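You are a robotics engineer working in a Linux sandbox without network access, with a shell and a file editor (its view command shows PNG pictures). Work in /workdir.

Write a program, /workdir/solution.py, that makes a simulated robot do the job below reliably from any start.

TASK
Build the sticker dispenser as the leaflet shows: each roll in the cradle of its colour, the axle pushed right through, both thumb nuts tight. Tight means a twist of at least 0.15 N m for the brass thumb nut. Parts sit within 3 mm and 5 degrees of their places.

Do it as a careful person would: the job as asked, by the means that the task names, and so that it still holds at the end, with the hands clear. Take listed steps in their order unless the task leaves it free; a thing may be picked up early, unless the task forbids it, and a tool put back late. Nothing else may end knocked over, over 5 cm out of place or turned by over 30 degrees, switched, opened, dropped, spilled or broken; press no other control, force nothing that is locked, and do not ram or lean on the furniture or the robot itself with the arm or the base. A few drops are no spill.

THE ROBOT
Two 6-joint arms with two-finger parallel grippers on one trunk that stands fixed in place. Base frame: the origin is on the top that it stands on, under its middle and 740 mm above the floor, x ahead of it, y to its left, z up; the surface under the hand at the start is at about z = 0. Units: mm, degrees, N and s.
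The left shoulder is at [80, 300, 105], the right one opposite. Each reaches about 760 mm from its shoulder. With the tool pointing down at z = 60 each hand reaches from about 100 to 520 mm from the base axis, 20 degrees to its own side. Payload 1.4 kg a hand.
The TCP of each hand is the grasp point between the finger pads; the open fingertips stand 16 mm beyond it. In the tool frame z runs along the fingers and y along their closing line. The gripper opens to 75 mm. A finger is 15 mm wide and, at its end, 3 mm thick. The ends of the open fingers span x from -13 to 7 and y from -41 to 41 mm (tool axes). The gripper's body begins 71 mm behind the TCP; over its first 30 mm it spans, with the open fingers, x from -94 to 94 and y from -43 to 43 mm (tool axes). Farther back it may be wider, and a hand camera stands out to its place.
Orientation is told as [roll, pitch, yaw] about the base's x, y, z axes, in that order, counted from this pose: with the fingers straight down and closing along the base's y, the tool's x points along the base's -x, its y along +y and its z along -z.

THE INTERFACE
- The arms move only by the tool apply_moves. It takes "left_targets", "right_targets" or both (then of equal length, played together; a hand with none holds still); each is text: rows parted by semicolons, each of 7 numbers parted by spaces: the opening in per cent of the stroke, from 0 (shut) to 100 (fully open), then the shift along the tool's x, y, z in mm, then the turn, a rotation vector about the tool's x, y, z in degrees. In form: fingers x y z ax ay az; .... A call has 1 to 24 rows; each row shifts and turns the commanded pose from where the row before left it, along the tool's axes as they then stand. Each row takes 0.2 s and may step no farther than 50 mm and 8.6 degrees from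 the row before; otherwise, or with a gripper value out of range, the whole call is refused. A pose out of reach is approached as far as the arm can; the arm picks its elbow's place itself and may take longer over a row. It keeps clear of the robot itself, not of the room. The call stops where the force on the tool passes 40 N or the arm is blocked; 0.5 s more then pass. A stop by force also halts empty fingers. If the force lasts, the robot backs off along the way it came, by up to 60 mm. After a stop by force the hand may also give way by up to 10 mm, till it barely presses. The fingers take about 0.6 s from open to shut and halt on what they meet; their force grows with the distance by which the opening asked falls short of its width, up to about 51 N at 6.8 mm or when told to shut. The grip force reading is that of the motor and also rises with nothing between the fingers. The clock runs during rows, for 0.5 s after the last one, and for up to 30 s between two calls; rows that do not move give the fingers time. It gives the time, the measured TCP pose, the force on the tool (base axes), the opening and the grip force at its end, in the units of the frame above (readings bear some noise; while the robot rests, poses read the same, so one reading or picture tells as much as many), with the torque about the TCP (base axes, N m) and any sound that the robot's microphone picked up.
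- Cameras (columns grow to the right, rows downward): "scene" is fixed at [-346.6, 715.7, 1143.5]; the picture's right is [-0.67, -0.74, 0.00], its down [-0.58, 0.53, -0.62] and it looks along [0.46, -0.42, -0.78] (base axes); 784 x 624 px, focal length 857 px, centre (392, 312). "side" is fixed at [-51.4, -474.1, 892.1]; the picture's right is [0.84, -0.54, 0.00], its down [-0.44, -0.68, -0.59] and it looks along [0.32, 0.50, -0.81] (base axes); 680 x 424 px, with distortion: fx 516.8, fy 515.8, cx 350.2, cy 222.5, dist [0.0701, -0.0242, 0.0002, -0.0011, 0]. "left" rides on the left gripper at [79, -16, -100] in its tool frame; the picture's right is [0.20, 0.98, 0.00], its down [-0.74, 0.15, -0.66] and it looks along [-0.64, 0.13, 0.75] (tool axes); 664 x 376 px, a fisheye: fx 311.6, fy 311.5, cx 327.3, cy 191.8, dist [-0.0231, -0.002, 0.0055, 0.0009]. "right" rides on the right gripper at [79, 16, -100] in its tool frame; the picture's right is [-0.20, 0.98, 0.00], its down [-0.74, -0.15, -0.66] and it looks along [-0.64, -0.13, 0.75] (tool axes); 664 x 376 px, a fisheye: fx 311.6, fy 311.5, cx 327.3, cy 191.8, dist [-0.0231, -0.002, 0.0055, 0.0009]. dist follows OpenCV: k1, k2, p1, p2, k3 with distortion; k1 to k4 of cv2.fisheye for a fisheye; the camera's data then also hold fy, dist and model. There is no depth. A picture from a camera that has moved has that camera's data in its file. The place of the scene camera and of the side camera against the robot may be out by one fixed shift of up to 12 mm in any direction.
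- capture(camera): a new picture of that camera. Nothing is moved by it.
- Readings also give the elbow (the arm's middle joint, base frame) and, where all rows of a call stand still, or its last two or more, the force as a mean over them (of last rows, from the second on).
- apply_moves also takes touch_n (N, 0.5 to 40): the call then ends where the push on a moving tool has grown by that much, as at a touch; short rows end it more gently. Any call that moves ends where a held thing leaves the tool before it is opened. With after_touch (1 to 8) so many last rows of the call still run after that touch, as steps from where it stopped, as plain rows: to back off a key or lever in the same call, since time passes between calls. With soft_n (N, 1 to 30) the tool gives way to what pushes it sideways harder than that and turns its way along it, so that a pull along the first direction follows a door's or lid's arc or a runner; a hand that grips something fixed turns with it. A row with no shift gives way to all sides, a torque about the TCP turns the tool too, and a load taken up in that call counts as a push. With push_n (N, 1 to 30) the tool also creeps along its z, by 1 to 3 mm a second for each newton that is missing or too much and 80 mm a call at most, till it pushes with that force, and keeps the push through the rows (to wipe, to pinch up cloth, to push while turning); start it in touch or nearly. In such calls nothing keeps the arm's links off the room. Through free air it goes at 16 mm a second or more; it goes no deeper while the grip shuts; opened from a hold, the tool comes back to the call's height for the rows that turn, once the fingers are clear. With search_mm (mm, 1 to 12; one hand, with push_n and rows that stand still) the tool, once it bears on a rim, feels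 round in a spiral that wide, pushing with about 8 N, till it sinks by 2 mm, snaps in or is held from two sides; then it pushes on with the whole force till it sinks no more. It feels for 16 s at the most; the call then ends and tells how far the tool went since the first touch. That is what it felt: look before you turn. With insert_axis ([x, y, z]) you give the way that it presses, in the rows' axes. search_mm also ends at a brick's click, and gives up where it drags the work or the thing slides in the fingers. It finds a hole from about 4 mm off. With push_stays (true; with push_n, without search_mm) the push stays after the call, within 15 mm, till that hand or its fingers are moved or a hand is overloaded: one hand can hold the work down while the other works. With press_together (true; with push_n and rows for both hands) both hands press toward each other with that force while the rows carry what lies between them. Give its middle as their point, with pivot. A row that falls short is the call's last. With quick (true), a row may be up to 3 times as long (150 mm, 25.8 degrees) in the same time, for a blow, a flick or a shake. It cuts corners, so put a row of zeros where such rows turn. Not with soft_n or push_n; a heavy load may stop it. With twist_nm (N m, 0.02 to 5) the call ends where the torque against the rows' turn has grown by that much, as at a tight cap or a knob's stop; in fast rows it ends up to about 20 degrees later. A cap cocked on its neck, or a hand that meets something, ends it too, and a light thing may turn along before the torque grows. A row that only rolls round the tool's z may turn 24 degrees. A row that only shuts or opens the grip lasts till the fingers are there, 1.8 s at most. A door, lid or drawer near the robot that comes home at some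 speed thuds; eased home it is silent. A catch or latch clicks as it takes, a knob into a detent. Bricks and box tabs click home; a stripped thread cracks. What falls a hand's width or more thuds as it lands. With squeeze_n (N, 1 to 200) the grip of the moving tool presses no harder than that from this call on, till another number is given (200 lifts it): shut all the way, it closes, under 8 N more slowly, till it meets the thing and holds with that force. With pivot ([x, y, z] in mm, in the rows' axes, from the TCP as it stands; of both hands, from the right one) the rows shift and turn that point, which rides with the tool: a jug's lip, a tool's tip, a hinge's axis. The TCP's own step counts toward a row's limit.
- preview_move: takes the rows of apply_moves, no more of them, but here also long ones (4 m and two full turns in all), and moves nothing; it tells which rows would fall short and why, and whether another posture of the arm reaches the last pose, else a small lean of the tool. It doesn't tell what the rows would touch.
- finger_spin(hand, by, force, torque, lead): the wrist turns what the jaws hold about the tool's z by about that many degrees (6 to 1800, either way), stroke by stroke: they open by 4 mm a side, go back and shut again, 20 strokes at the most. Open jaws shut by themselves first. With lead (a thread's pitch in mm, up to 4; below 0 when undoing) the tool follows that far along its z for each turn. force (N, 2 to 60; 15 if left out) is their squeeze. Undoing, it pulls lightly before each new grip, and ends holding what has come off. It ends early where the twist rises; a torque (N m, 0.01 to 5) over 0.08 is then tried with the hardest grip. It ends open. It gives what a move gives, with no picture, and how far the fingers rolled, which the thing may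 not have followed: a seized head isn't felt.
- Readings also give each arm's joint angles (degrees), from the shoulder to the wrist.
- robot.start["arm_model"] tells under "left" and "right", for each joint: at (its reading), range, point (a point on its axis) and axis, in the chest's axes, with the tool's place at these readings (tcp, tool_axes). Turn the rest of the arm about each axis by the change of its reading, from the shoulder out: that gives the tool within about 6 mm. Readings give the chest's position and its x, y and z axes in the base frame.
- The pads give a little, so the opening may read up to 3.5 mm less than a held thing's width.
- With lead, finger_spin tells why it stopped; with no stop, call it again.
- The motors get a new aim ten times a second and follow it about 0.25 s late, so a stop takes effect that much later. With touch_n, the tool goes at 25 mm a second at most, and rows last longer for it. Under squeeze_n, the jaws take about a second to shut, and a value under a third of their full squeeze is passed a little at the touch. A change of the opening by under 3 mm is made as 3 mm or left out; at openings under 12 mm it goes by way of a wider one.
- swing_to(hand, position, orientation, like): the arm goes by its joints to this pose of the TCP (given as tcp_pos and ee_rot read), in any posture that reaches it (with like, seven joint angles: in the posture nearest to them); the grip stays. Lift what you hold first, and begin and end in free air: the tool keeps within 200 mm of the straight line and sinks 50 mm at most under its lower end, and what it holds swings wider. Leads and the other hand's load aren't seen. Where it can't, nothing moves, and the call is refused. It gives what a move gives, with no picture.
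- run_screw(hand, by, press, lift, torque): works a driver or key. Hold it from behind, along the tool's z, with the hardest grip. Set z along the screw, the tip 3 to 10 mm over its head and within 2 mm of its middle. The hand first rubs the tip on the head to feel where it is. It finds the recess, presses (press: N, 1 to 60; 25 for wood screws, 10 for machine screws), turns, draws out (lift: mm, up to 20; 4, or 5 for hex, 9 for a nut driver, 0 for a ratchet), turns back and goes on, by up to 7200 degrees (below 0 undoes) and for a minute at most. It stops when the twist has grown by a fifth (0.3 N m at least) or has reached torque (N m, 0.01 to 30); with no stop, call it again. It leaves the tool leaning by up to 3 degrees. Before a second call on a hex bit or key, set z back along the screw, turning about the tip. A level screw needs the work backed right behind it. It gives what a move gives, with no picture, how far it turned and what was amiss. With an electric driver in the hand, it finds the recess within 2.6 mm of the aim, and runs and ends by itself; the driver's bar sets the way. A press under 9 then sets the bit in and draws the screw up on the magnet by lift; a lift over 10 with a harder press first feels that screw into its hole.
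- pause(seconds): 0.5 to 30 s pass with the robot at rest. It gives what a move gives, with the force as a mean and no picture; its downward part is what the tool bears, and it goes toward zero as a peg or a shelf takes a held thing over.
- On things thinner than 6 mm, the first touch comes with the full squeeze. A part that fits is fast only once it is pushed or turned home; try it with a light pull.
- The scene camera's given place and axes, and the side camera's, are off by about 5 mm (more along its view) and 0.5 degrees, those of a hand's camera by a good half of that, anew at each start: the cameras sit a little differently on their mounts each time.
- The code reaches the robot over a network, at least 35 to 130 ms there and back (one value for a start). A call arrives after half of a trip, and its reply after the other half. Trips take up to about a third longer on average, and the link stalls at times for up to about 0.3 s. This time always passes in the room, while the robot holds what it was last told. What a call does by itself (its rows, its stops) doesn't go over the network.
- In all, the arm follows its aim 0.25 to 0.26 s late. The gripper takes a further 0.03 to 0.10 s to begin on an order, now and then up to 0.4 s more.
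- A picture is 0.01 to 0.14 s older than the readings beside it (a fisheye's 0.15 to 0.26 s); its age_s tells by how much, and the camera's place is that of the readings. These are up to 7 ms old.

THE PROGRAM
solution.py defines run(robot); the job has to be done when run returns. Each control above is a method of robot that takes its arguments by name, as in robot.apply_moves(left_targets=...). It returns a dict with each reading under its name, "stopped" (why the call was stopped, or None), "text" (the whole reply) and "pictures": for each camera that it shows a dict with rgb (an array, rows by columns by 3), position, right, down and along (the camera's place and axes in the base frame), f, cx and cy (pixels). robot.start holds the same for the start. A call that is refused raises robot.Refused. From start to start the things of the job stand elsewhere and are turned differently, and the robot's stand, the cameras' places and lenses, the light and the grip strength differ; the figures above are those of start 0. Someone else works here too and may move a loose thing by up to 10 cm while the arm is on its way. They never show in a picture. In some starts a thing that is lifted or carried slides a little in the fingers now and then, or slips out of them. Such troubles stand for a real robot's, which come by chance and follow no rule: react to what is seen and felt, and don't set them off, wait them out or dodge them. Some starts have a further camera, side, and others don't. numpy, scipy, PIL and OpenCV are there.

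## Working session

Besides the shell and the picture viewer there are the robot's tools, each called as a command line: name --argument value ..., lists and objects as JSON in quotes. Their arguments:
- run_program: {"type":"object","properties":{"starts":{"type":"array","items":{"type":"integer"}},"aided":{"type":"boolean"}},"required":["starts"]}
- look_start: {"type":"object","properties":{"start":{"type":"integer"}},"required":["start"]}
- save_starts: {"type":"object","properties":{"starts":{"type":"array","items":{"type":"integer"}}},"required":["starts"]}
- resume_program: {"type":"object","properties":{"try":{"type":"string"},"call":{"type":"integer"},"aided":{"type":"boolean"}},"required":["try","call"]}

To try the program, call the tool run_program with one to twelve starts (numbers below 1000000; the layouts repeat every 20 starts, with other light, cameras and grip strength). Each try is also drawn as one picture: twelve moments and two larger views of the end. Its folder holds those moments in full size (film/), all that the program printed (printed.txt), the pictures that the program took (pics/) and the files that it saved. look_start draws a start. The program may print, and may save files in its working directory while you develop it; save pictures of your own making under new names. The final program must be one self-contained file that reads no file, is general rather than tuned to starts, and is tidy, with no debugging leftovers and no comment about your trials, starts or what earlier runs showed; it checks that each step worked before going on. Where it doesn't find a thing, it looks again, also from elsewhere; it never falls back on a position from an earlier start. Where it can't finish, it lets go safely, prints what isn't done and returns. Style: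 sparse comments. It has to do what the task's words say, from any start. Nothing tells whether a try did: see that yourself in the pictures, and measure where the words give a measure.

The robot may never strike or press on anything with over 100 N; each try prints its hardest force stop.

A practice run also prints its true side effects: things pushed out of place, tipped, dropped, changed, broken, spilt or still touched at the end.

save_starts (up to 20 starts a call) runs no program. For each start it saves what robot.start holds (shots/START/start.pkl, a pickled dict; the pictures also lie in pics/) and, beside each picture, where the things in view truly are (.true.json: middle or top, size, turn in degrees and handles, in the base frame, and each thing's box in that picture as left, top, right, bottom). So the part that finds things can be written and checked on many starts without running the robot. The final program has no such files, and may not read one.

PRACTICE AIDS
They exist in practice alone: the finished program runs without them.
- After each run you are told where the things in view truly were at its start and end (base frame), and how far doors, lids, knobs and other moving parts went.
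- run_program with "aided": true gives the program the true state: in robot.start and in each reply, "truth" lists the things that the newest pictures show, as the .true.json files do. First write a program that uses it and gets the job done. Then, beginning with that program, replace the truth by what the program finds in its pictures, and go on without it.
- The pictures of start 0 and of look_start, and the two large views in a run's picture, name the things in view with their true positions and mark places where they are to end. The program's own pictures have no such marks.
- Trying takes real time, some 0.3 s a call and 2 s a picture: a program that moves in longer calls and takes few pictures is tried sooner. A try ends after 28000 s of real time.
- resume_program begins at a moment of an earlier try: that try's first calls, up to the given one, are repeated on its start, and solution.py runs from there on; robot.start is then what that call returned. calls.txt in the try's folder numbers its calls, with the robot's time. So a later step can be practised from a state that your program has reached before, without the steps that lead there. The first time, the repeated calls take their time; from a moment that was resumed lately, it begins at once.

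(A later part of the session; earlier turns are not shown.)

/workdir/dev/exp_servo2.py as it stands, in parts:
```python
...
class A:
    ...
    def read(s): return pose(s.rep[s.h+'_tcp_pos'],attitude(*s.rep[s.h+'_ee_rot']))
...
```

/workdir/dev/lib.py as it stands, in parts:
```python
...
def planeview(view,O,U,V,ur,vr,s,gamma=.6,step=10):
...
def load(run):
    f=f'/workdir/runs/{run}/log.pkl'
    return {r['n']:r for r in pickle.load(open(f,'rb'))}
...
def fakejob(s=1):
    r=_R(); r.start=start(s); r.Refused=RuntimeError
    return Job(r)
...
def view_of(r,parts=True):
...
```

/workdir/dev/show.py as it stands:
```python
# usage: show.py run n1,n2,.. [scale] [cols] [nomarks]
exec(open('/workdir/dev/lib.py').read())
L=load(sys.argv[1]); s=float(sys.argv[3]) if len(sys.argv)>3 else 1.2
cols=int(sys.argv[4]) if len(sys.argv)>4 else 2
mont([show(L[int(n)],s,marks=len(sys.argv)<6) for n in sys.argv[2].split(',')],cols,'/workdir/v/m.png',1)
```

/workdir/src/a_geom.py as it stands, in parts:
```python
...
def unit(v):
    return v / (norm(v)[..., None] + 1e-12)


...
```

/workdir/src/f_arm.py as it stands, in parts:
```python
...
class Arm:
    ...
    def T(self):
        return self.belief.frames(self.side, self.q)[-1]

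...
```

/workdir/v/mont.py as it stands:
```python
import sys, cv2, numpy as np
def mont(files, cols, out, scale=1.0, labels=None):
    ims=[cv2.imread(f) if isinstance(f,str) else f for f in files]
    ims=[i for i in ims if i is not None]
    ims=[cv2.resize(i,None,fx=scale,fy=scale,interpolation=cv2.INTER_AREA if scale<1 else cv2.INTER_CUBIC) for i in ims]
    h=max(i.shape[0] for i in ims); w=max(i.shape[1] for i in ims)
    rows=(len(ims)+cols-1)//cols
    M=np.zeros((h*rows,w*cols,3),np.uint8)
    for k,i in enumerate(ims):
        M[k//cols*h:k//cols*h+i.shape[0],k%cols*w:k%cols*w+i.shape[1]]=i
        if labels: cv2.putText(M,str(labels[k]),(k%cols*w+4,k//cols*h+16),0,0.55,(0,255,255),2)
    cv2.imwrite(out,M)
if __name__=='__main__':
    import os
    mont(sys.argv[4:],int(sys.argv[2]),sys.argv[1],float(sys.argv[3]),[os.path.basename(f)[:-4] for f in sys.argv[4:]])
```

View /workdir/v/m.png

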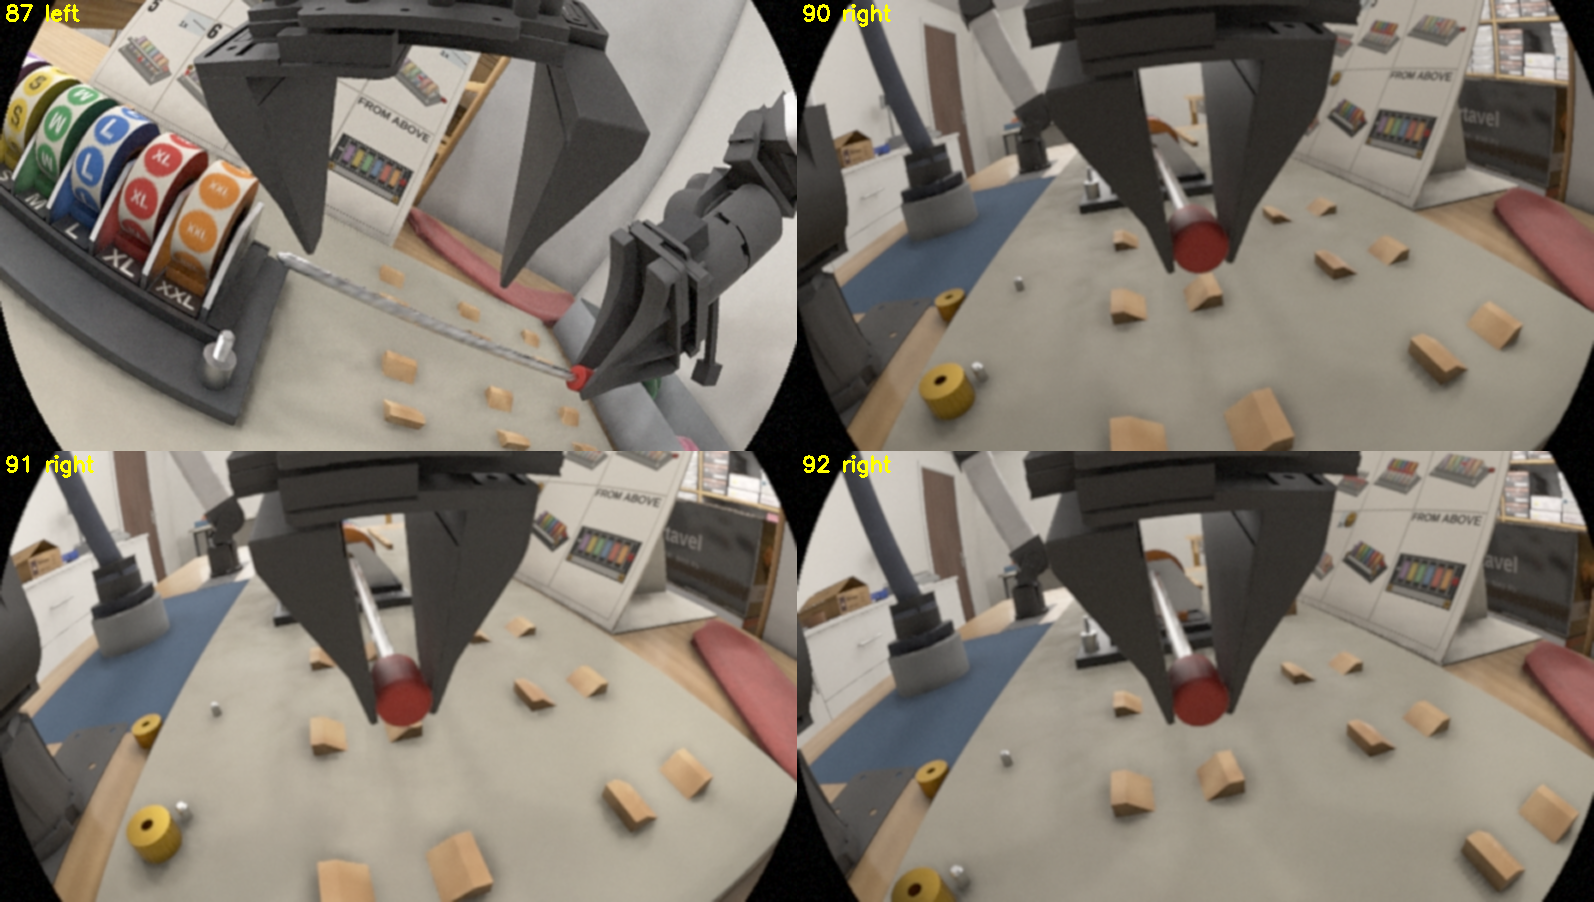

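```bash
cd /workdir; awk '/PLAN peel/{f=1} f' runs/026_start65/printed.txt | grep -vE "shake|LOOSEN" | head -50 | cut -c1-150; echo; echo 80; awk '/PLAN thumb nut 2/{f=1} f' runs/026_start80/printed.txt | grep -E "PLAN|Trying|held|refit|study|detect|WIND|STRAIN" | cut -c1-170 | awk '/WIND/{n++; if(n%8) next} 1' | head -70
```

```text
PLAN peel bar left cost 1.4 final w 20 z [ 0.  0. -1.] [ 0.  0. -1.] 0.1s
  [862] travel left [ 44.  -4. 120.  61.  -1.  46.] err [-0.1 -0.4 -1.2  0.   0.3 -0.2]
[862] pic 135 left kit 0.84/195 [-0.28 -0.69 -0.32 -0.19  0.09  0.  ] 
  refit peel bar ok 0.96 n182 [-80.3 296.6  26.6] off 297.5 mm 0.4 deg
    line err [-0.8  0.1 -0.9 -0.1  0.2  0.1] F [0.0, -1.6, 1.9]
    line err [-1.5 -0.  -0.7 -0.   0.3  0.1] F [0.5, -0.4, 2.4]
    opening 0 -> 19.2 59.5
    line err [-0.7 -0.3 -0.4  0.  -0.  -0.1] F [0.4, -0.2, -3.5]
    REPLY stopped in row 4 (left hand): the held thing left the tool; the commanded pose is now the measured one ['stopped in row 4 (left hand): the h
Trying again: the peel bar slipped out.
    opening 14.0 -> 14.0 0.1
    line err [ 0.3 -0.3 -1.5 -0.2  0.2 -0. ] F [-3.4, -2.1, -3.1]
  [880] travel left [ 20. -20.  95.  80.   0.   0.] err [-0.6  0.9 -0.2  0.2  0.1  0.3]
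[884] pic 136 left kit 0.67/377 [ 1.03 -0.1  -0.6  -0.03 -0.22 -0.04] 
[887] pic 137 left kit 0.69/381 [-0.05 -0.12 -0.4  -0.01  0.13 -0.  ] 
  study peel bar False 
[893] pic 138 left kit 0.74/666 [-0.45  1.04  0.02 -0.02 -0.07  0.27] 
  detect peel bar 0.51 [138] [-49.1 311.5  15. ] y [-0.02 -1.    0.  ] z [-0.23  0.    0.97] 4s
[900] pic 139 left kit 0.72/333 [-0.29  0.79 -0.12 -0.02 -0.1   0.16] 
[907] pic 140 left kit 0.77/235 [-0.15 -0.2   0.09 -0.04  0.1  -0.19] 
  study peel bar False 
[912] pic 141 left kit 0.81/341 [-0.01  0.21  0.16 -0.03  0.    0.07] 
  detect peel bar 0.18 [138, 141] [-49.3 312.7  13.6] y [ 0.03  1.   -0.02] z [-0.08  0.02  1.  ] 8s
  detect peel bar 0.42 [138, 141] [-150.1  303.9   12.6] y [0.   1.   0.01] z [ 0.11 -0.01  0.99] 8s
[931] pic 142 left kit 0.83/235 [-0.31  0.13  0.04  0.01  0.09 -0.05] 
[935] pic 143 left kit 0.83/140 [-0.29  0.33 -0.05  0.02  0.04  0.13] 
  study peel bar True [-149.78  302.43   13.31]
Trying again: no hand can bring the peel bar to its place.
  [942] travel left [ 20. -20.  95.  80.   0.   0.] err [ 1.8 -0.1 -1.6 -0.   0.1 -0.1]
Trying again: no hand can bring the peel bar to its place.
Trying again: no hand can bring the peel bar to its place.
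Trying again: no hand can bring the peel bar to its place.
Trying again: no hand can bring the peel bar to its place.
Trying again: no hand can bring the peel bar to its place.
Stopped: the peel bar could not be put in its place.
Not done: peel bar, thumb nut 1, thumb nut 2.
END 942
kit [327.69 134.07   0.  ]
real 1395s cpu 155s pics 143
                                                                                                                                                      

80
PLAN thumb nut 2 right cost 11.9 via [ -55.  -255.    24.2] w 22 z [ 0.17 -0.5  -0.85] [ 0.25 -0.51 -0.82] 2.0s
  refit thumb nut 2 ok 0.70 n70 [-151.1 -350.9   10.7] off 256.0 mm 89.6 deg
Trying again: the right arm halted: out of reach.
PLAN thumb nut 2 right cost 11.4 via [ -55.  -255.    24.2] w 22 z [-0.   -0.51 -0.86] [ 0.    0.67 -0.74] 1.7s
  refit thumb nut 2 ok 0.65 n65 [-151.2 -351.    10.8] off 256.1 mm 89.7 deg
  held thumb nut 2 0.94/45 v1 sure at [   6.  -143.4   -2.8  -48.5    0.3    0. ] hold [-3.4 -0.2 16.5] chg [-1.  -0.4 -0. ]
  held thumb nut 2 0.90/43 v1 sure at [   6.3 -143.3  -14.1  -48.3    0.8   -0. ] hold [-3.3 -0.2 16.2] chg [ 0.1 -0.2 -0. ]
  held thumb nut 2 0.95/45 v1 sure at [   7.1 -140.5  -12.5  -48.     0.    -0. ] hold [-3.2 -0.3 16.1] chg [ 0.1 -0.1 -0. ]
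  held thumb nut 2 0.76/37 v1 sure at [   5.7 -140.4  -25.2  -48.     0.3    0. ] hold [-3.1 -0.3 16. ] chg [ 0.1 -0.1 -0. ]
  refit thumb nut 2 ok 0.42 n54 [ -55.  -251.7   24.7] off 140.0 mm 48.3 deg
  study thumb nut 2 False 
  detect thumb nut 2 0.87 [202] [ -57.1 -261.7   17.9] y [ 0.  1. -0.] z [-0.01  0.    1.  ] 0s
  study thumb nut 2 True [ -57.45 -261.91   17.98]
PLAN thumb nut 2 right cost 0.4 final w 22 z [ 0. -0. -1.] [ 0.  0. -1.] 0.2s
  refit thumb nut 2 ok 0.66 n62 [ -57.4 -261.8   18.1] off 151.1 mm 0.1 deg
  held thumb nut 2 0.78/40 v1 sure at [-2.5  0.9 25.7 -0.1  0.3 -0. ] hold [-2.3  0.1  9.8] chg [-0.8 -0.5  0.2]
  held thumb nut 2 0.79/40 v1 sure at [-0.8  0.5 12.4  0.1 -0.1  0. ] hold [-2.4  0.1  9.9] chg [-0.1  0.2  0.1]
  held thumb nut 2 0.78/40 v1 sure at [ 0.1  0.  13.1  0.   0.  -0. ] hold [-2.5  0.2 10.1] chg [-0.1  0.1  0. ]
  held thumb nut 2 0.83/42 v1 sure at [-0.2 -0.3  3.   0.2 -0.1  0. ] hold [-2.5  0.1 10.1] chg [-0.  0. -0.]
  refit thumb nut 2 ok 0.61 n59 [ -62.  -115.5   52.1] off 3.0 mm 0.2 deg
WIND left False z 49.8 0.06
WIND left False z 49.7 0.05
WIND left False z 47.9 0.08
Trying again: the thumb nut 2 is not tight on the bar.
WIND left False z 49.7 0.06
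WIND left False z 49.2 0.08
WIND left False z 49.5 0.07
WIND left False z 48.7 0.08
Trying again: the thumb nut 2 is not tight on the bar.
WIND left False z 49.1 0.06
WIND left False z 49.1 0.04
WIND left False z 51.1 0.1
WIND left False z 51.2 0.05
Trying again: the thumb nut 2 is not tight on the bar.
WIND left False z 49.7 0.1
  refit thumb nut 2 ok 0.47 n46 [ -61.8 -112.9   50.5] off 1.6 mm 0.2 deg
WIND left False z 49.5 0.06
  refit thumb nut 2 ok 0.47 n46 [ -61.5 -113.    50.6] off 1.7 mm 0.5 deg
  refit thumb nut 2 ok 0.47 n46 [ -61.9 -112.6   50.2] off 1.7 mm 0.3 deg
  refit thumb nut 2 ok 0.49 n48 [ -61.3 -113.1   50.6] off 1.6 mm 0.2 deg
  refit thumb nut 2 ok 0.61 n58 [ -61.3 -112.7   50.1] off 1.7 mm 0.1 deg
WIND left False z 49.4 0.08
  refit thumb nut 2 ok 0.58 n54 [ -61.  -113.2   49.7] off 1.3 mm 0.5 deg
  refit thumb nut 2 ok 0.57 n44 [ -60.8 -113.1   49.6] off 1.6 mm 0.8 deg
  refit thumb nut 2 ok 0.52 n51 [ -61.6 -112.6   50.7] off 1.9 mm 0.4 deg
  refit thumb nut 2 ok 0.57 n55 [ -61.2 -113.1   50.5] off 1.6 mm 0.8 deg
WIND left False z 50.2 0.11
  refit thumb nut 2 ok 0.45 n45 [ -61.7 -112.7   50.9] off 2.0 mm 0.3 deg
Trying again: the thumb nut 2 is not tight on the bar.
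  refit thumb nut 2 ok 0.50 n49 [ -61.4 -112.9   50.5] off 1.7 mm 0.4 deg
WIND left False z 50.7 0.1
  refit thumb nut 2 ok 0.49 n48 [ -61.6 -113.    50.9] off 1.9 mm 0.6 deg
WIND left False z 50.1 0.05
  refit thumb nut 2 ok 0.62 n59 [ -61.1 -112.9   50.3] off 1.6 mm 0.1 deg
  refit thumb nut 2 ok 0.56 n54 [ -60.8 -113.2   50. ] off 1.6 mm 0.5 deg
WIND left False z 49.0 0.07
  refit thumb nut 2 ok 0.55 n53 [ -61.5 -112.7   50.3] off 1.6 mm 0.4 deg
  refit thumb nut 2 ok 0.49 n48 [ -61.  -113.4   50.2] off 1.4 mm 0.8 deg
WIND left False z 50.0 0.11
  refit thumb nut 2 ok 0.51 n50 [ -61.4 -112.8   50.6] off 1.8 mm 0.3 deg
  refit thumb nut 2 ok 0.70 n66 [ -60.9 -112.8   50.3] off 1.9 mm 0.4 deg
Trying again: the thumb nut 2 is not tight on the bar.
  refit thumb nut 2 ok 0.49 n48 [ -61.9 -112.8   51. ] off 2.0 mm 0.1 deg
  refit thumb nut 2 ok 0.56 n54 [ -61.1 -113.    50.7] off 1.8 mm 0.5 deg
  refit thumb nut 2 ok 0.57 n55 [ -61.  -113.    50.2] off 1.6 mm 0.7 deg
WIND left False z 50.5 0.09
  refit thumb nut 2 ok 0.53 n51 [ -61.9 -112.4   51.3] off 2.5 mm 0.4 deg
  refit thumb nut 2 ok 0.50 n49 [ -61.8 -112.6   50.9] off 2.1 mm 0.8 deg
  refit thumb nut 2 ok 0.57 n55 [ -60.9 -113.    50.1] off 1.6 mm 0.3 deg
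WIND left False z 50.4 0.07
```

```bash
cd /workdir; for s in 61 67 69 70 71 73 74; do echo "== $s pinches $(grep -c ^PINCH runs/026_start$s/printed.txt) winds $(grep -c ^WIND runs/026_start$s/printed.txt) reviews $(grep -c ^REVIEW runs/026_start$s/printed.txt)"; grep -E "^PLAN (axle|peel|thumb)|^PINCH|^REVIEW|^\[" runs/026_start$s/printed.txt | awk '/^\[/{t=$1;next} {printf "%s%s %s %s; ", t, $1=="PLAN"?"":$1, $2=="wrong:"?NF-2:$2, $2=="wrong:"?"":$3} END{print ""}' | cut -c1-700; done; grep -c ^WIND runs/022_start5[89]/printed.txt
```

```text
== 61 pinches 3 winds 66 reviews 7
[323]REVIEW 1 ; [588]REVIEW 4 ; [588]PINCH plate 6; [614]REVIEW 2 ; [614]PINCH yellow roll; [637]REVIEW 1 ; [637] axle right; [747]REVIEW 2 ; [747]PINCH orange roll; [782]REVIEW 1 ; [782] peel bar; [829] thumb nut; [863] thumb nut; [1478] thumb nut; [1891]REVIEW 1 ; 
== 67 pinches 4 winds 98 reviews 8
[261]REVIEW 1 ; [457]REVIEW 1 ; [457] axle right; [606]REVIEW 12 ; [606]PINCH plate 1; [638]REVIEW 7 ; [638]PINCH plate 6; [672]REVIEW 4 ; [672]PINCH plate 7; [705]REVIEW 2 ; [705]PINCH orange roll; [737]REVIEW 1 ; [737] peel bar; [782] thumb nut; [816] thumb nut; [1361] thumb nut; [1904]REVIEW 1 ; 
== 69 pinches 4 winds 98 reviews 6
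[324]REVIEW 1 ; [443]PINCH green roll; [504]PINCH blue roll; [603]REVIEW 1 ; [603] axle right; [702]REVIEW 10 ; [702]PINCH plate 1; [756]REVIEW 2 ; [756]PINCH orange roll; [793]REVIEW 1 ; [793] peel bar; [843] thumb nut; [875] thumb nut; [1489] thumb nut; [2067]REVIEW 1 ; 
== 70 pinches 6 winds 66 reviews 11
[280]REVIEW 1 ; [486]REVIEW 1 ; [486] axle right; [608]REVIEW 14 ; [608]PINCH plate 1; [645]REVIEW 7 ; [645]PINCH plate 6; [679]REVIEW 5 ; [679]PINCH plate 7; [714]REVIEW 3 ; [714] axle left; [759]REVIEW 6 ; [759]PINCH plate 1; [796]REVIEW 2 ; [796]PINCH orange roll; [829]REVIEW 1 ; [829] peel bar; [894] thumb nut; [931] thumb nut; [1522] thumb nut; [1912]REVIEW 2 ; [1912]PINCH orange roll; [1947]REVIEW 1 ; 
== 71 pinches 5 winds 98 reviews 9
[252]REVIEW 1 ; [486]REVIEW 6 ; [486]PINCH plate 6; [520]REVIEW 4 ; [520]PINCH plate 7; [556]REVIEW 1 ; [556] axle right; [662]REVIEW 10 ; [662]PINCH plate 1; [699]REVIEW 4 ; [699]PINCH plate 7; [734]REVIEW 1 ; [734] peel bar; [794] thumb nut; [827] thumb nut; [1417] thumb nut; [1461] thumb nut; [2045]REVIEW 2 ; [2045]PINCH orange roll; [2080]REVIEW 1 ; 
== 73 pinches 8 winds 66 reviews 14
[238]REVIEW 1 ; [511]REVIEW 2 ; [511]PINCH green roll; [532]REVIEW 1 ; [532] axle left; [741]REVIEW 8 ; [741]PINCH plate 1; [769]REVIEW 6 ; [769]PINCH plate 3; [810]REVIEW 5 ; [810]PINCH plate 7; [832]REVIEW 3 ; [832] axle left; [860]REVIEW 6 ; [860]PINCH plate 1; [886]REVIEW 5 ; [886]PINCH plate 7; [911]REVIEW 3 ; [911] axle left; [939]REVIEW 8 ; [939]PINCH plate 1; [962]REVIEW 2 ; [962]PINCH orange roll; [983]REVIEW 1 ; [983] peel bar; [1043] thumb nut; [1607] thumb nut; [1644] thumb nut; [1997]REVIEW 1 ; 
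== 74 pinches 3 winds 99 reviews 9
[455]REVIEW 1 ; [711]REVIEW 1 ; [711] axle right; [809]REVIEW 8 ; [809]PINCH plate 1; [843]REVIEW 3 ; [843] axle left; [886]REVIEW 3 ; [886] axle left; [927]REVIEW 2 ; [927]PINCH orange roll; [960]REVIEW 1 ; [960] peel bar; [1008] thumb nut; [1044] thumb nut; [1087] thumb nut; [1639] thumb nut; [2241]REVIEW 2 ; [2241]PINCH red roll; [2278]REVIEW 1 ; 
runs/022_start58/printed.txt:25
runs/022_start59/printed.txt:26
```

```bash
cd /workdir; cat dev/lib.py | head -60; ls dev
```

```text
import sys,os,glob,pickle,json,time
sys.path.insert(0,'/workdir/v')
from mont import mont
for f in sorted(glob.glob('/workdir/src/[a-y]_*.py')):
    exec(compile(open(f).read(),f,'exec'))
np.set_printoptions(precision=2,suppress=True,linewidth=170)
KIT=BASE.beside(BOARD,np.eye(4))
def rpy(r,p,y): return Rotation.from_euler('xyz',[r,p,y],degrees=True).as_matrix()@np.diag([-1.,1,-1])
def overlay(view,items,s=2,crop=None,gamma=.7,rot=True):
    im=(255*(np.clip(view.rgb,0,255)/255)**gamma).astype('u1')[...,::-1]
    x0,y0,x1,y1=crop or (0,0,im.shape[1],im.shape[0])
    x0=max(0,int(x0));y0=max(0,int(y0));x1=int(x1);y1=int(y1)
    im=cv2.resize(np.ascontiguousarray(im[y0:y1,x0:x1]),None,fx=s,fy=s,interpolation=cv2.INTER_CUBIC)
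    cols=[(0,255,0),(255,255,0),(0,0,255),(255,0,255)]
    for shape,T in items:
        idx,look=view.outline(shape,T)
        for (u,v),l in zip(view.pixels(act(T,shape.points[idx])),look):
            cv2.circle(im,(int(((u-x0+.5)*s-.5)*16),int(((v-y0+.5)*s-.5)*16)),12 if s<3 else 20,cols[l],-1,cv2.LINE_AA,4)
    return cv2.rotate(im,cv2.ROTATE_180) if rot and view.fisheye else im
def planeview(view,O,U,V,ur,vr,s,gamma=.6,step=10):
    us=np.arange(ur[0],ur[1],np.sign(ur[1]-ur[0])/s);vs=np.arange(vr[0],vr[1],np.sign(vr[1]-vr[0])/s)
    Pp=np.array(O,float)+us[None,:,None]*U+vs[:,None,None]*V
    uv=view.pixels(Pp).astype('f4')
    im=cv2.remap(view.rgb,uv,None,cv2.INTER_CUBIC)
    im=np.ascontiguousarray((255*(np.clip(im,0,255)/255)**gamma).astype('u1')[...,::-1])
    for u in range(-1000,1000,step):
        if min(ur)<u<max(ur):
            c=int(abs(u-ur[0])*s); cv2.putText(im,str(u),(c-10,12),0,.35,(0,255,255))
            for v in range(-1000,1000,step):
                if min(vr)<v<max(vr): cv2.circle(im,(c,int(abs(v-vr[0])*s)),1,(0,255,255),-1)
    for v in range(-1000,1000,step):
        if min(vr)<v<max(vr): cv2.putText(im,str(v),(0,int(abs(v-vr[0])*s)+4),0,.35,(0,255,255))
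    return im
def tcp(r,h): return pose(r[h+'_tcp_pos'],rpy(*r[h+'_ee_rot']))
def start(s): return pickle.load(open(f'/workdir/shots/{s}/start.pkl','rb'))
SHAPES=dict(Plate=PLATE,Roll=ROLL,Axle=AXLE,Bar=BAR,Nut=NUT)
def load(run):
    f=f'/workdir/runs/{run}/log.pkl'
    return {r['n']:r for r in pickle.load(open(f,'rb'))}
class _R: pass
def fakejob(s=1):
    r=_R(); r.start=start(s); r.Refused=RuntimeError
    return Job(r)
_J={}
def view_of(r,parts=True):
    if not _J: _J['j']=fakejob()
    j=_J['j']; arm=j.arms[r['side']=='right']
    v=View({**r['lens'],'rgb':cv2.imdecode(r['rgb'],1)})
    v.T=r['T']; v.tool=r['tool']; v.balance=r['balance']; v.located=True; v.n=r['n']
    v.board=r.get("board",np.eye(4)); v.blockers=[(BASE,np.eye(4),-0.2),(BOARD,v.board,-0.2),(ROOM,v.board,0.)]+[(s,T,1.2) for s,T in arm.solids(v.tool,r['width'])]
    v.blockers+=[(s,T,3.) for s,T in j.other(arm).solids(*r['partner'])]
    v.items={n:(copy.copy(SHAPES[k]),T) for n,k,T in r['items']}
    if parts: v.blockers+=[(s,T,0.7) for s,T in v.items.values()]
    return v
def show(r,s=2,crop=None,kit=True,marks=True):
    v=view_of(r)
    items=[(BASE.beside(BOARD,v.board),np.eye(4))] if kit else []
    fits={n:(v.items[n][0] if n in v.items else SHAPES[k],T) for n,k,T in r['fits']}
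    items+=list({**v.items,**fits}.values())
    im=overlay(v,items if marks else [],s,crop)
an_servo.py
ba.py
ba_fing.py
ba_kit.py
ba_kit2.py
ba_kit3.py
base0.py
calls.py
cols.py
dry.py
e1.py
e2.py
e3.py
ed.py
exp_sag.py
exp_servo.py
exp_servo2.py
fing.pkl
fitlag.py
fk1.pkl
fkerr.py
fkerr2.py
fric.py
fric2.py
kin0.py
kit1.pkl
kit2.pkl
kit3.pkl
lib.py
reach.py
replay.py
resume.py
rolls.py
show.py
t1.py
t10.py
t11.py
t12.py
t2.py
t3.py
t4.py
t5.py
t6.py
t7.py
t8.py
t9.py
t_arms.py
t_ax.py
t_cal.py
t_cal2.py
t_foot.py
t_g.py
t_gap.py
t_held.py
t_held2.py
t_held3.py
t_n0.py
t_n1.py
t_n2.py
t_slip.py
t_slip2.py
t_slip3.py
t_slip4.py
z_dev_plain.py
```

```bash
cd /workdir; cat > dev/t_heel.py <<'E'
exec(open('/workdir/dev/lib.py').read())
j=fakejob(); ims=[]
for run,n in (('026_start75',89),('026_start63',0),('026_start61',0),('026_start70',0)):
    L=load(run)
    if not n:
        c=[k for k,r in L.items() if any(f[0]=='axle' for f in r['fits']) and r['width']>70 and r['partner'][1]<21]
        n=c[-1]
    r=L[n]; v=view_of(r); T,w=r['partner']
    if abs(T[:3,1]@unit(T[:3,3]-v.T[:3,3]))<0.3: print('edge on')
    side=np.sign(T[:3,1]@(v.T[:3,3]-T[:3,3]))
    im=planeview(v,T[:3,3]+T[:3,1]*side*(w/2+8),T[:3,0],T[:3,2],(-120,40),(-110,30),3.5,.5)
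    for pts,c in (([(-4.6,15.3),(-18.5,1.4),(-27.5,-10.4),(-69,-56)],(0,255,0)),([(-27.5,-10.4),(-92,-52.5),(-92,-70)],(0,0,255))):
        cv2.polylines(im,[np.int32([((x+120)*3.5,(z+110)*3.5) for x,z in pts])],False,c,1)
    ims.append(im)
mont(ims,2,'/workdir/v/m.png',1)
E
python dev/t_heel.py
```

```text
(no output)
```

View /workdir/v/m.png

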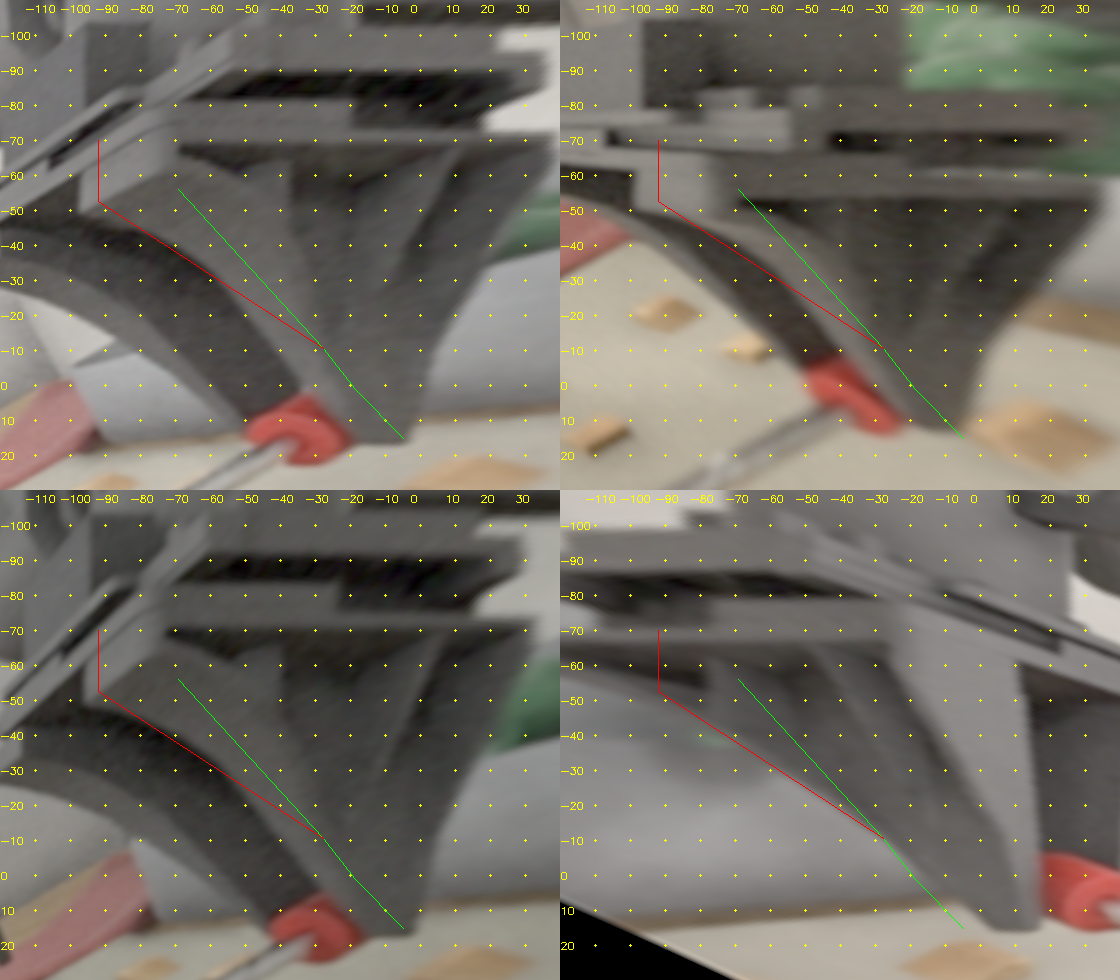

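```bash
cd /workdir; grep -E "REPLY" runs/026_start80/printed.txt | cut -c1-200 | sort | uniq -c | sort -rn | head -8; for d in runs/026_start{61,67,69,70,71,73,74,80} runs/022_start5[89]; do echo -n "$d: "; awk '/held thumb/{h=$0} /opening 3[0-9] /{if(h!="") {match(h,/at \[[^]]*\]/); printf "%s ", substr(h,RSTART+3,RLENGTH-3); h=""; w=1}} /refit thumb/{if(w){match($0,/\[[^]]*\]/); printf "-> %s; ", substr($0,RSTART,RLENGTH); w=0}} END{print ""}' $d/printed.txt | tr -s ' '; done; awk '/PLAN thumb nut 2 right cost 0.4/{f=1} f' runs/026_start80/printed.txt | head -70 | grep -v shake | cut -c1-140
```

```text
      1     REPLY stopped in row 4 (left hand): the torque grew by the amount asked; the commanded pose is now the measured one ['stopped in row 4 (left hand): the torque grew by the amount asked; the command
      1     REPLY None ["right hand out of reach, approached as far as the arm can: row 3 (row 3: the arm would meet the robot's body; short by 5.0 mm and 0.0 degrees)"]
runs/026_start61: [ -50.8 -275.1 -32.3 0.1 -0.1 0. ] -> [-113.2 -161.4 17.2]; [ 0. -0.5 5. 0.2 -0.2 -0. ] -> [-61.9 113.6 54.5]; [-0.1 0.7 4.5 0.1 -0.2 0. ] -> [ -61.9 -113.9 54. ]; 
runs/026_start67: [ -51.3 -193.8 -31.8 0.2 0. 0. ] -> [-113.3 -79.9 17.9]; [-0. -0.4 5.2 0.3 -0.4 0. ] -> [-62. 113.9 54.6]; [-0.3 0.4 4.8 -0.2 -0.1 -0. ] -> [ -62.2 -113.7 54.2]; 
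runs/026_start69: [ -49.8 -193.8 -31.6 -0.2 -0. 0. ] -> [-111.9 -80.4 18. ]; [ 0.3 -1.5 5.5 -0.2 -0.4 -0. ] -> [-61.4 112.4 55. ]; [-0.2 0.3 5.7 -0.5 -0.2 -0. ] -> [ -62.5 -115.1 55.1]; 
runs/026_start70: [ -51. -114.8 -31.9 0.1 -0.1 0. ] -> [-112.6 -1.2 17.8]; [-0.2 -0.4 5.2 -0. -0.1 -0. ] -> [-61.4 112.7 54.7]; [-0.6 0.4 5. -0.1 -0.1 0. ] -> [ -61.6 -111.9 54.5]; 
runs/026_start71: [ -50.9 -194. -31.1 0.3 0. 0. ] -> [-113.2 -80. 18.3]; [ 0.5 -1.4 5.5 0.2 -0.4 -0. ] -> [-61.3 112.4 54.8]; [-0.1 0.2 5.5 0.1 0.1 -0. ] -> [ -61.9 -114. 54.8]; 
runs/026_start73: [ 0.4 -0.5 5.9 0.3 -0.4 -0. ] -> [-61.4 113.4 55.3]; [-0.1 0. 6.1 -0. -0.2 0. ] -> [ -62.1 -114.1 55.4]; 
runs/026_start74: [ -50.9 -194.5 -31.7 -0.1 0.1 0. ] -> [-112.9 -81.3 17.8]; [-0.2 0.5 6.1 0. -0.1 -0. ] -> [-62.2 114.1 55.4]; [-0.4 -0.7 7.4 0.2 -0.6 -0. ] -> [ -62.9 -117.4 56.7]; 
runs/026_start80: [ 0. -0.6 5.3 0.1 0.2 0. ] -> [-61.9 113.7 54.7]; [-0.2 -0.3 3. 0.2 -0.1 0. ] -> [ -62. -115.5 52.1]; 
runs/022_start58: [ 0.2 0.2 5.4 0. 0. -0. ] -> [-62. 113.9 55. ]; [-0.2 -0.1 5.9 -0.5 -0.1 0. ] -> [ -62.1 -114. 55.2]; 
runs/022_start59: [ -48.8 -194.1 -32.5 0.3 -0.2 -0. ] -> [-111.2 -80. 17.2]; [ 0.1 -0.4 5.3 0.2 -0. 0. ] -> [-61.8 113.8 54.8]; [-0.4 0.1 5.6 0. -0.1 0. ] -> [ -62.3 -113.8 55.1]; 
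PLAN thumb nut 2 right cost 0.4 final w 22 z [ 0. -0. -1.] [ 0.  0. -1.] 0.2s
  [1514] travel right [ 31.  -3. 120.  65.   1. -14.] err [-0.6  0.3 -0.7 -0.4  0.1  0.2]
[1514] pic 205 right kit 0.70/261 [-0.35 -0.21 -0.17 -0.31  0.04  0.13] 
  refit thumb nut 2 ok 0.66 n62 [ -57.4 -261.8   18.1] off 151.1 mm 0.1 deg
    line err [-1.3 -0.9 -0.6 -0.   0.3 -0.3] F [-1.4, -0.7, 2.4]
    opening 0 -> 21.1 22.8
    line err [ 0.2  0.  -0.2  0.2  0.1 -0.3] F [0.9, 0.7, -3.6]
  [1527] travel right [63. 16. 95. 71.  1. 45.] err [-1.5  0.6  0.2  0.2  0.3 -0.1]
[1527] pic 206 right kit 0.69/157 [-0.66 -0.55  0.67 -0.07  0.04 -0.04] 
  held thumb nut 2 0.78/40 v1 sure at [-2.5  0.9 25.7 -0.1  0.3 -0. ] hold [-2.3  0.1  9.8] chg [-0.8 -0.5  0.2]
    line err [-1.4 -0.1  0.7 -0.2  0.3  0.1] F [-0.7, -0.7, 1.4]
[1538] pic 207 right kit 0.70/161 [-0.82  0.14  0.03 -0.06  0.06  0.17] 
  held thumb nut 2 0.79/40 v1 sure at [-0.8  0.5 12.4  0.1 -0.1  0. ] hold [-2.4  0.1  9.9] chg [-0.1  0.2  0.1]
[1542] pic 208 right kit 0.59/127 [-0.09  0.06  0.32  0.01 -0.05  0.06] 
  held thumb nut 2 0.78/40 v1 sure at [ 0.1  0.  13.1  0.   0.  -0. ] hold [-2.5  0.2 10.1] chg [-0.1  0.1  0. ]
    line err [ 0.1 -0.2  1.3  0.2 -0.2 -0. ] F [-0.1, 0.3, 1.4]
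[1544] pic 209 right kit 0.62/147 [-0.33 -0.16 -0.03 -0.06  0.06  0.06] 
  held thumb nut 2 0.83/42 v1 sure at [-0.2 -0.3  3.   0.2 -0.1  0. ] hold [-2.5  0.1 10.1] chg [-0.  0. -0.]
    opening 34 -> 34.1 0.1
    line err [ 0.4  0.5 -0.4  0.1 -0.  -0. ] F [-0.6, 0.8, -3.4]
[1548] pic 210 right kit 0.72/176 [-0.31  0.01 -0.13 -0.03  0.02  0.07] 
  refit thumb nut 2 ok 0.61 n59 [ -62.  -115.5   52.1] off 3.0 mm 0.2 deg
  [1555] travel right [-20. -20.  95.  80.   0.   0.] err [-2.2 -1.7 -0.8 -0.6  0.4 -0.3]
  [1560] travel left [-62.  29.  72.  75.  -2.  32.] err [-0.8 -0.5  2.1 -0.4  0.1  0.2]
[1560] pic 211 left kit 0.66/332 [ 1.5   1.17  0.34  0.04 -0.08  0.03] 
    line err [-0.2  0.8  0.3 -0.   0.2  0.3] F [-3.7, 5.3, -0.8]
    opening 0 -> 20.7 51.2
WIND left False z 49.8 0.1
    opening 37 -> 36.7 0.1
[1579] pic 212 left kit 0.82/286 [-1.08 -0.66 -0.6   0.03  0.01 -0.3 ] 
    opening 0 -> 20.7 51.6
WIND left False z 49.0 -0.01
    opening 37 -> 36.7 0.1
[1597] pic 213 left kit 0.81/293 [-0.64 -0.3  -0.46  0.05 -0.01 -0.21] 
    opening 0 -> 20.9 51.0
WIND left False z 48.1 0.06
    opening 37 -> 36.9 0.2
[1615] pic 214 left kit 0.82/279 [-1.1  -0.52 -0.15  0.02 -0.04 -0.26] 
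    opening 0 -> 20.8 50.9
WIND left False z 49.2 0.1
    opening 37 -> 36.8 0.0
[1632] pic 215 left kit 0.83/289 [-0.67 -0.44 -0.36  0.01  0.   -0.19] 
    opening 0 -> 20.8 50.6
WIND left False z 48.6 0.05
    opening 37 -> 36.8 0.1
[1649] pic 216 left kit 0.83/322 [-0.53 -0.11 -0.54  0.05  0.03 -0.11] 
    opening 0 -> 20.7 51.1
WIND left False z 48.7 0.12
    opening 37 -> 36.7 0.0
[1667] pic 217 left kit 0.81/299 [-0.49 -0.11 -0.12  0.01 -0.01 -0.09] 
    opening 0 -> 20.8 50.8
WIND left False z 48.0 0.09
    opening 37 -> 36.8 0.1
[1681] pic 218 left kit 0.75/316 [-0.24 -0.2  -0.22 -0.01 -0.02 -0.08] 
    opening 0 -> 20.7 50.9
WIND left False z 49.8 0.06
    opening 37 -> 36.7 0.1
[1699] pic 219 left kit 0.75/328 [-0.25 -0.12 -0.11 -0.02 -0.02 -0.05] 
    opening 0 -> 20.7 50.6
```

```bash
cd /workdir; python dev/show.py 026_start65 135,136,139,143 1.1 2 nomarks; cat src/h_find.py
```

```text
# ---------------------------------------------------------------- finding a part in pictures

AREA_X, AREA_Y, SURE, LIKELY = (-330, 290), (-475, 520), 0.48, 0.33


def floors(place, within):
    """The levels that a thing near this place may rest on."""
    inside = min(place[0] - BOARD_X[0], BOARD_X[1] - place[0], BOARD_Y[1] - abs(place[1]))
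    return [BOARD_TOP] * int(inside > -within) + [0.0] * int(inside < within) + [SLOT_FLOOR, 30.0] * int(on_base(place, within))


def colour_leads(part, views, level, count):
    """Places at this level where the views agree on the part's colour, the best first."""
    xs, ys = np.arange(*AREA_X, 3.0), np.arange(*AREA_Y, 3.0)
    grid = np.stack(np.meshgrid(xs, ys, [level], indexing='ij'), -1)[:, :, 0]
    total, seen = 0, 0
    for view in views:
        if level not in view.open:
            coarse = view.shows(grid[::3, ::3].reshape(-1, 3)).reshape(grid[::3, ::3].shape[:2])
            pixels = view.pixels(grid)
            view.open[level] = pixels, np.kron(coarse, np.ones((3, 3)))[:len(xs), :len(ys)] * view.inside(pixels)
        pixels, shown = view.open[level]
        total += np.sqrt(cv2.GaussianBlur(view.colours(pixels, view.tint(part.colour)) * shown, (0, 0), part.size / 6))
        seen += np.sqrt(cv2.GaussianBlur(shown, (0, 0), part.size / 6))
    glow, leads = total / (seen + 0.5), []
    while len(leads) < count and glow.max() > 0.25:
        leads.append(grid[np.unravel_index(glow.argmax(), glow.shape)])
        glow[norm(grid - leads[-1]) < 1.6 * part.size + 10] = 0
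    return leads


def rating(part, views, fit, expected=False):
    """How well a fit bears out that the part is there, from 0 to 1. Where it is expected, a washed-out colour will do."""
    edges = fit.share * fit.count / (fit.count + 8)
    if part.colour is None:
        return edges
    colour = min(1, coloured(views, part.shape, fit.T[None], part.colour)[0] / 0.55)
    return edges * (0.75 + 0.25 * colour if expected or isinstance(part, Axle) else colour)


def match(part, views, place, span, rests, heights=(0,), expected=False):
    """The best rated pose of the part near a place, and its rating."""
    step = 3.0 if span < 20 else 4.0
    offsets = np.arange(-span, span + 1, step)
    shifts = np.vstack([(0, 0, 0), box(offsets, offsets, heights)])
    views = [view for view in views if view.inside(view.pixels(place), -20)]
    guesses = []
    for level, (R, height) in itertools.product(floors(place, span + 10), rests):
        poses = poses_of((*(place - R @ part.mark)[:2], level + height) + shifts, R)
        merit = search(views, part.shape, poses, 2, 70)
        if part.colour:
            merit *= 0.2 + coloured(views, part.shape, poses, part.colour)
        guesses.append((merit.max(), poses[merit.argmax()]))
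    best = (0.0, None)
    for _, T in sorted(guesses, key=lambda guess: -guess[0])[:4] if views else ():
        fit = align(views, part.shape, T, (4, 4, 2, 5, 5, 8), pose(T[:3, 3]), (5, 4, 3, 2, 2))
        best = max(best, (rating(part, views, fit, expected), fit.T), key=lambda found: found[0])
    return best


def detect(part, views, obstacles, about):
    """Looks for the part by its colour, or tile by tile about a place; gives the rating and the pose."""
    if part.colour:
        leads = [(lead, part.size / 2 + 6) for lead in colour_leads(part, views, 6 + 1.2 * part.size, 7)]
    else:
        leads = [(about + shift, 28) for shift in sorted(box((-60, 0, 60), (-60, 0, 60), [0]), key=norm)]
    best = (0.0, None)
    for askew in (False, True):
        for place, span in leads:
            if best[0] < 1.3 * SURE and (part.askew or not askew):
                rests, heights = (part.askew, (0, 6, 12)) if askew else (part.rests, (0,))
                merit, T = match(part, views, place, span, rests, heights)
                if T is not None and merit > best[0] + 0.05 * askew and obstacles.clearance(act(T, part.skin)) > -2.5:
                    best = merit, T
    return best
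```

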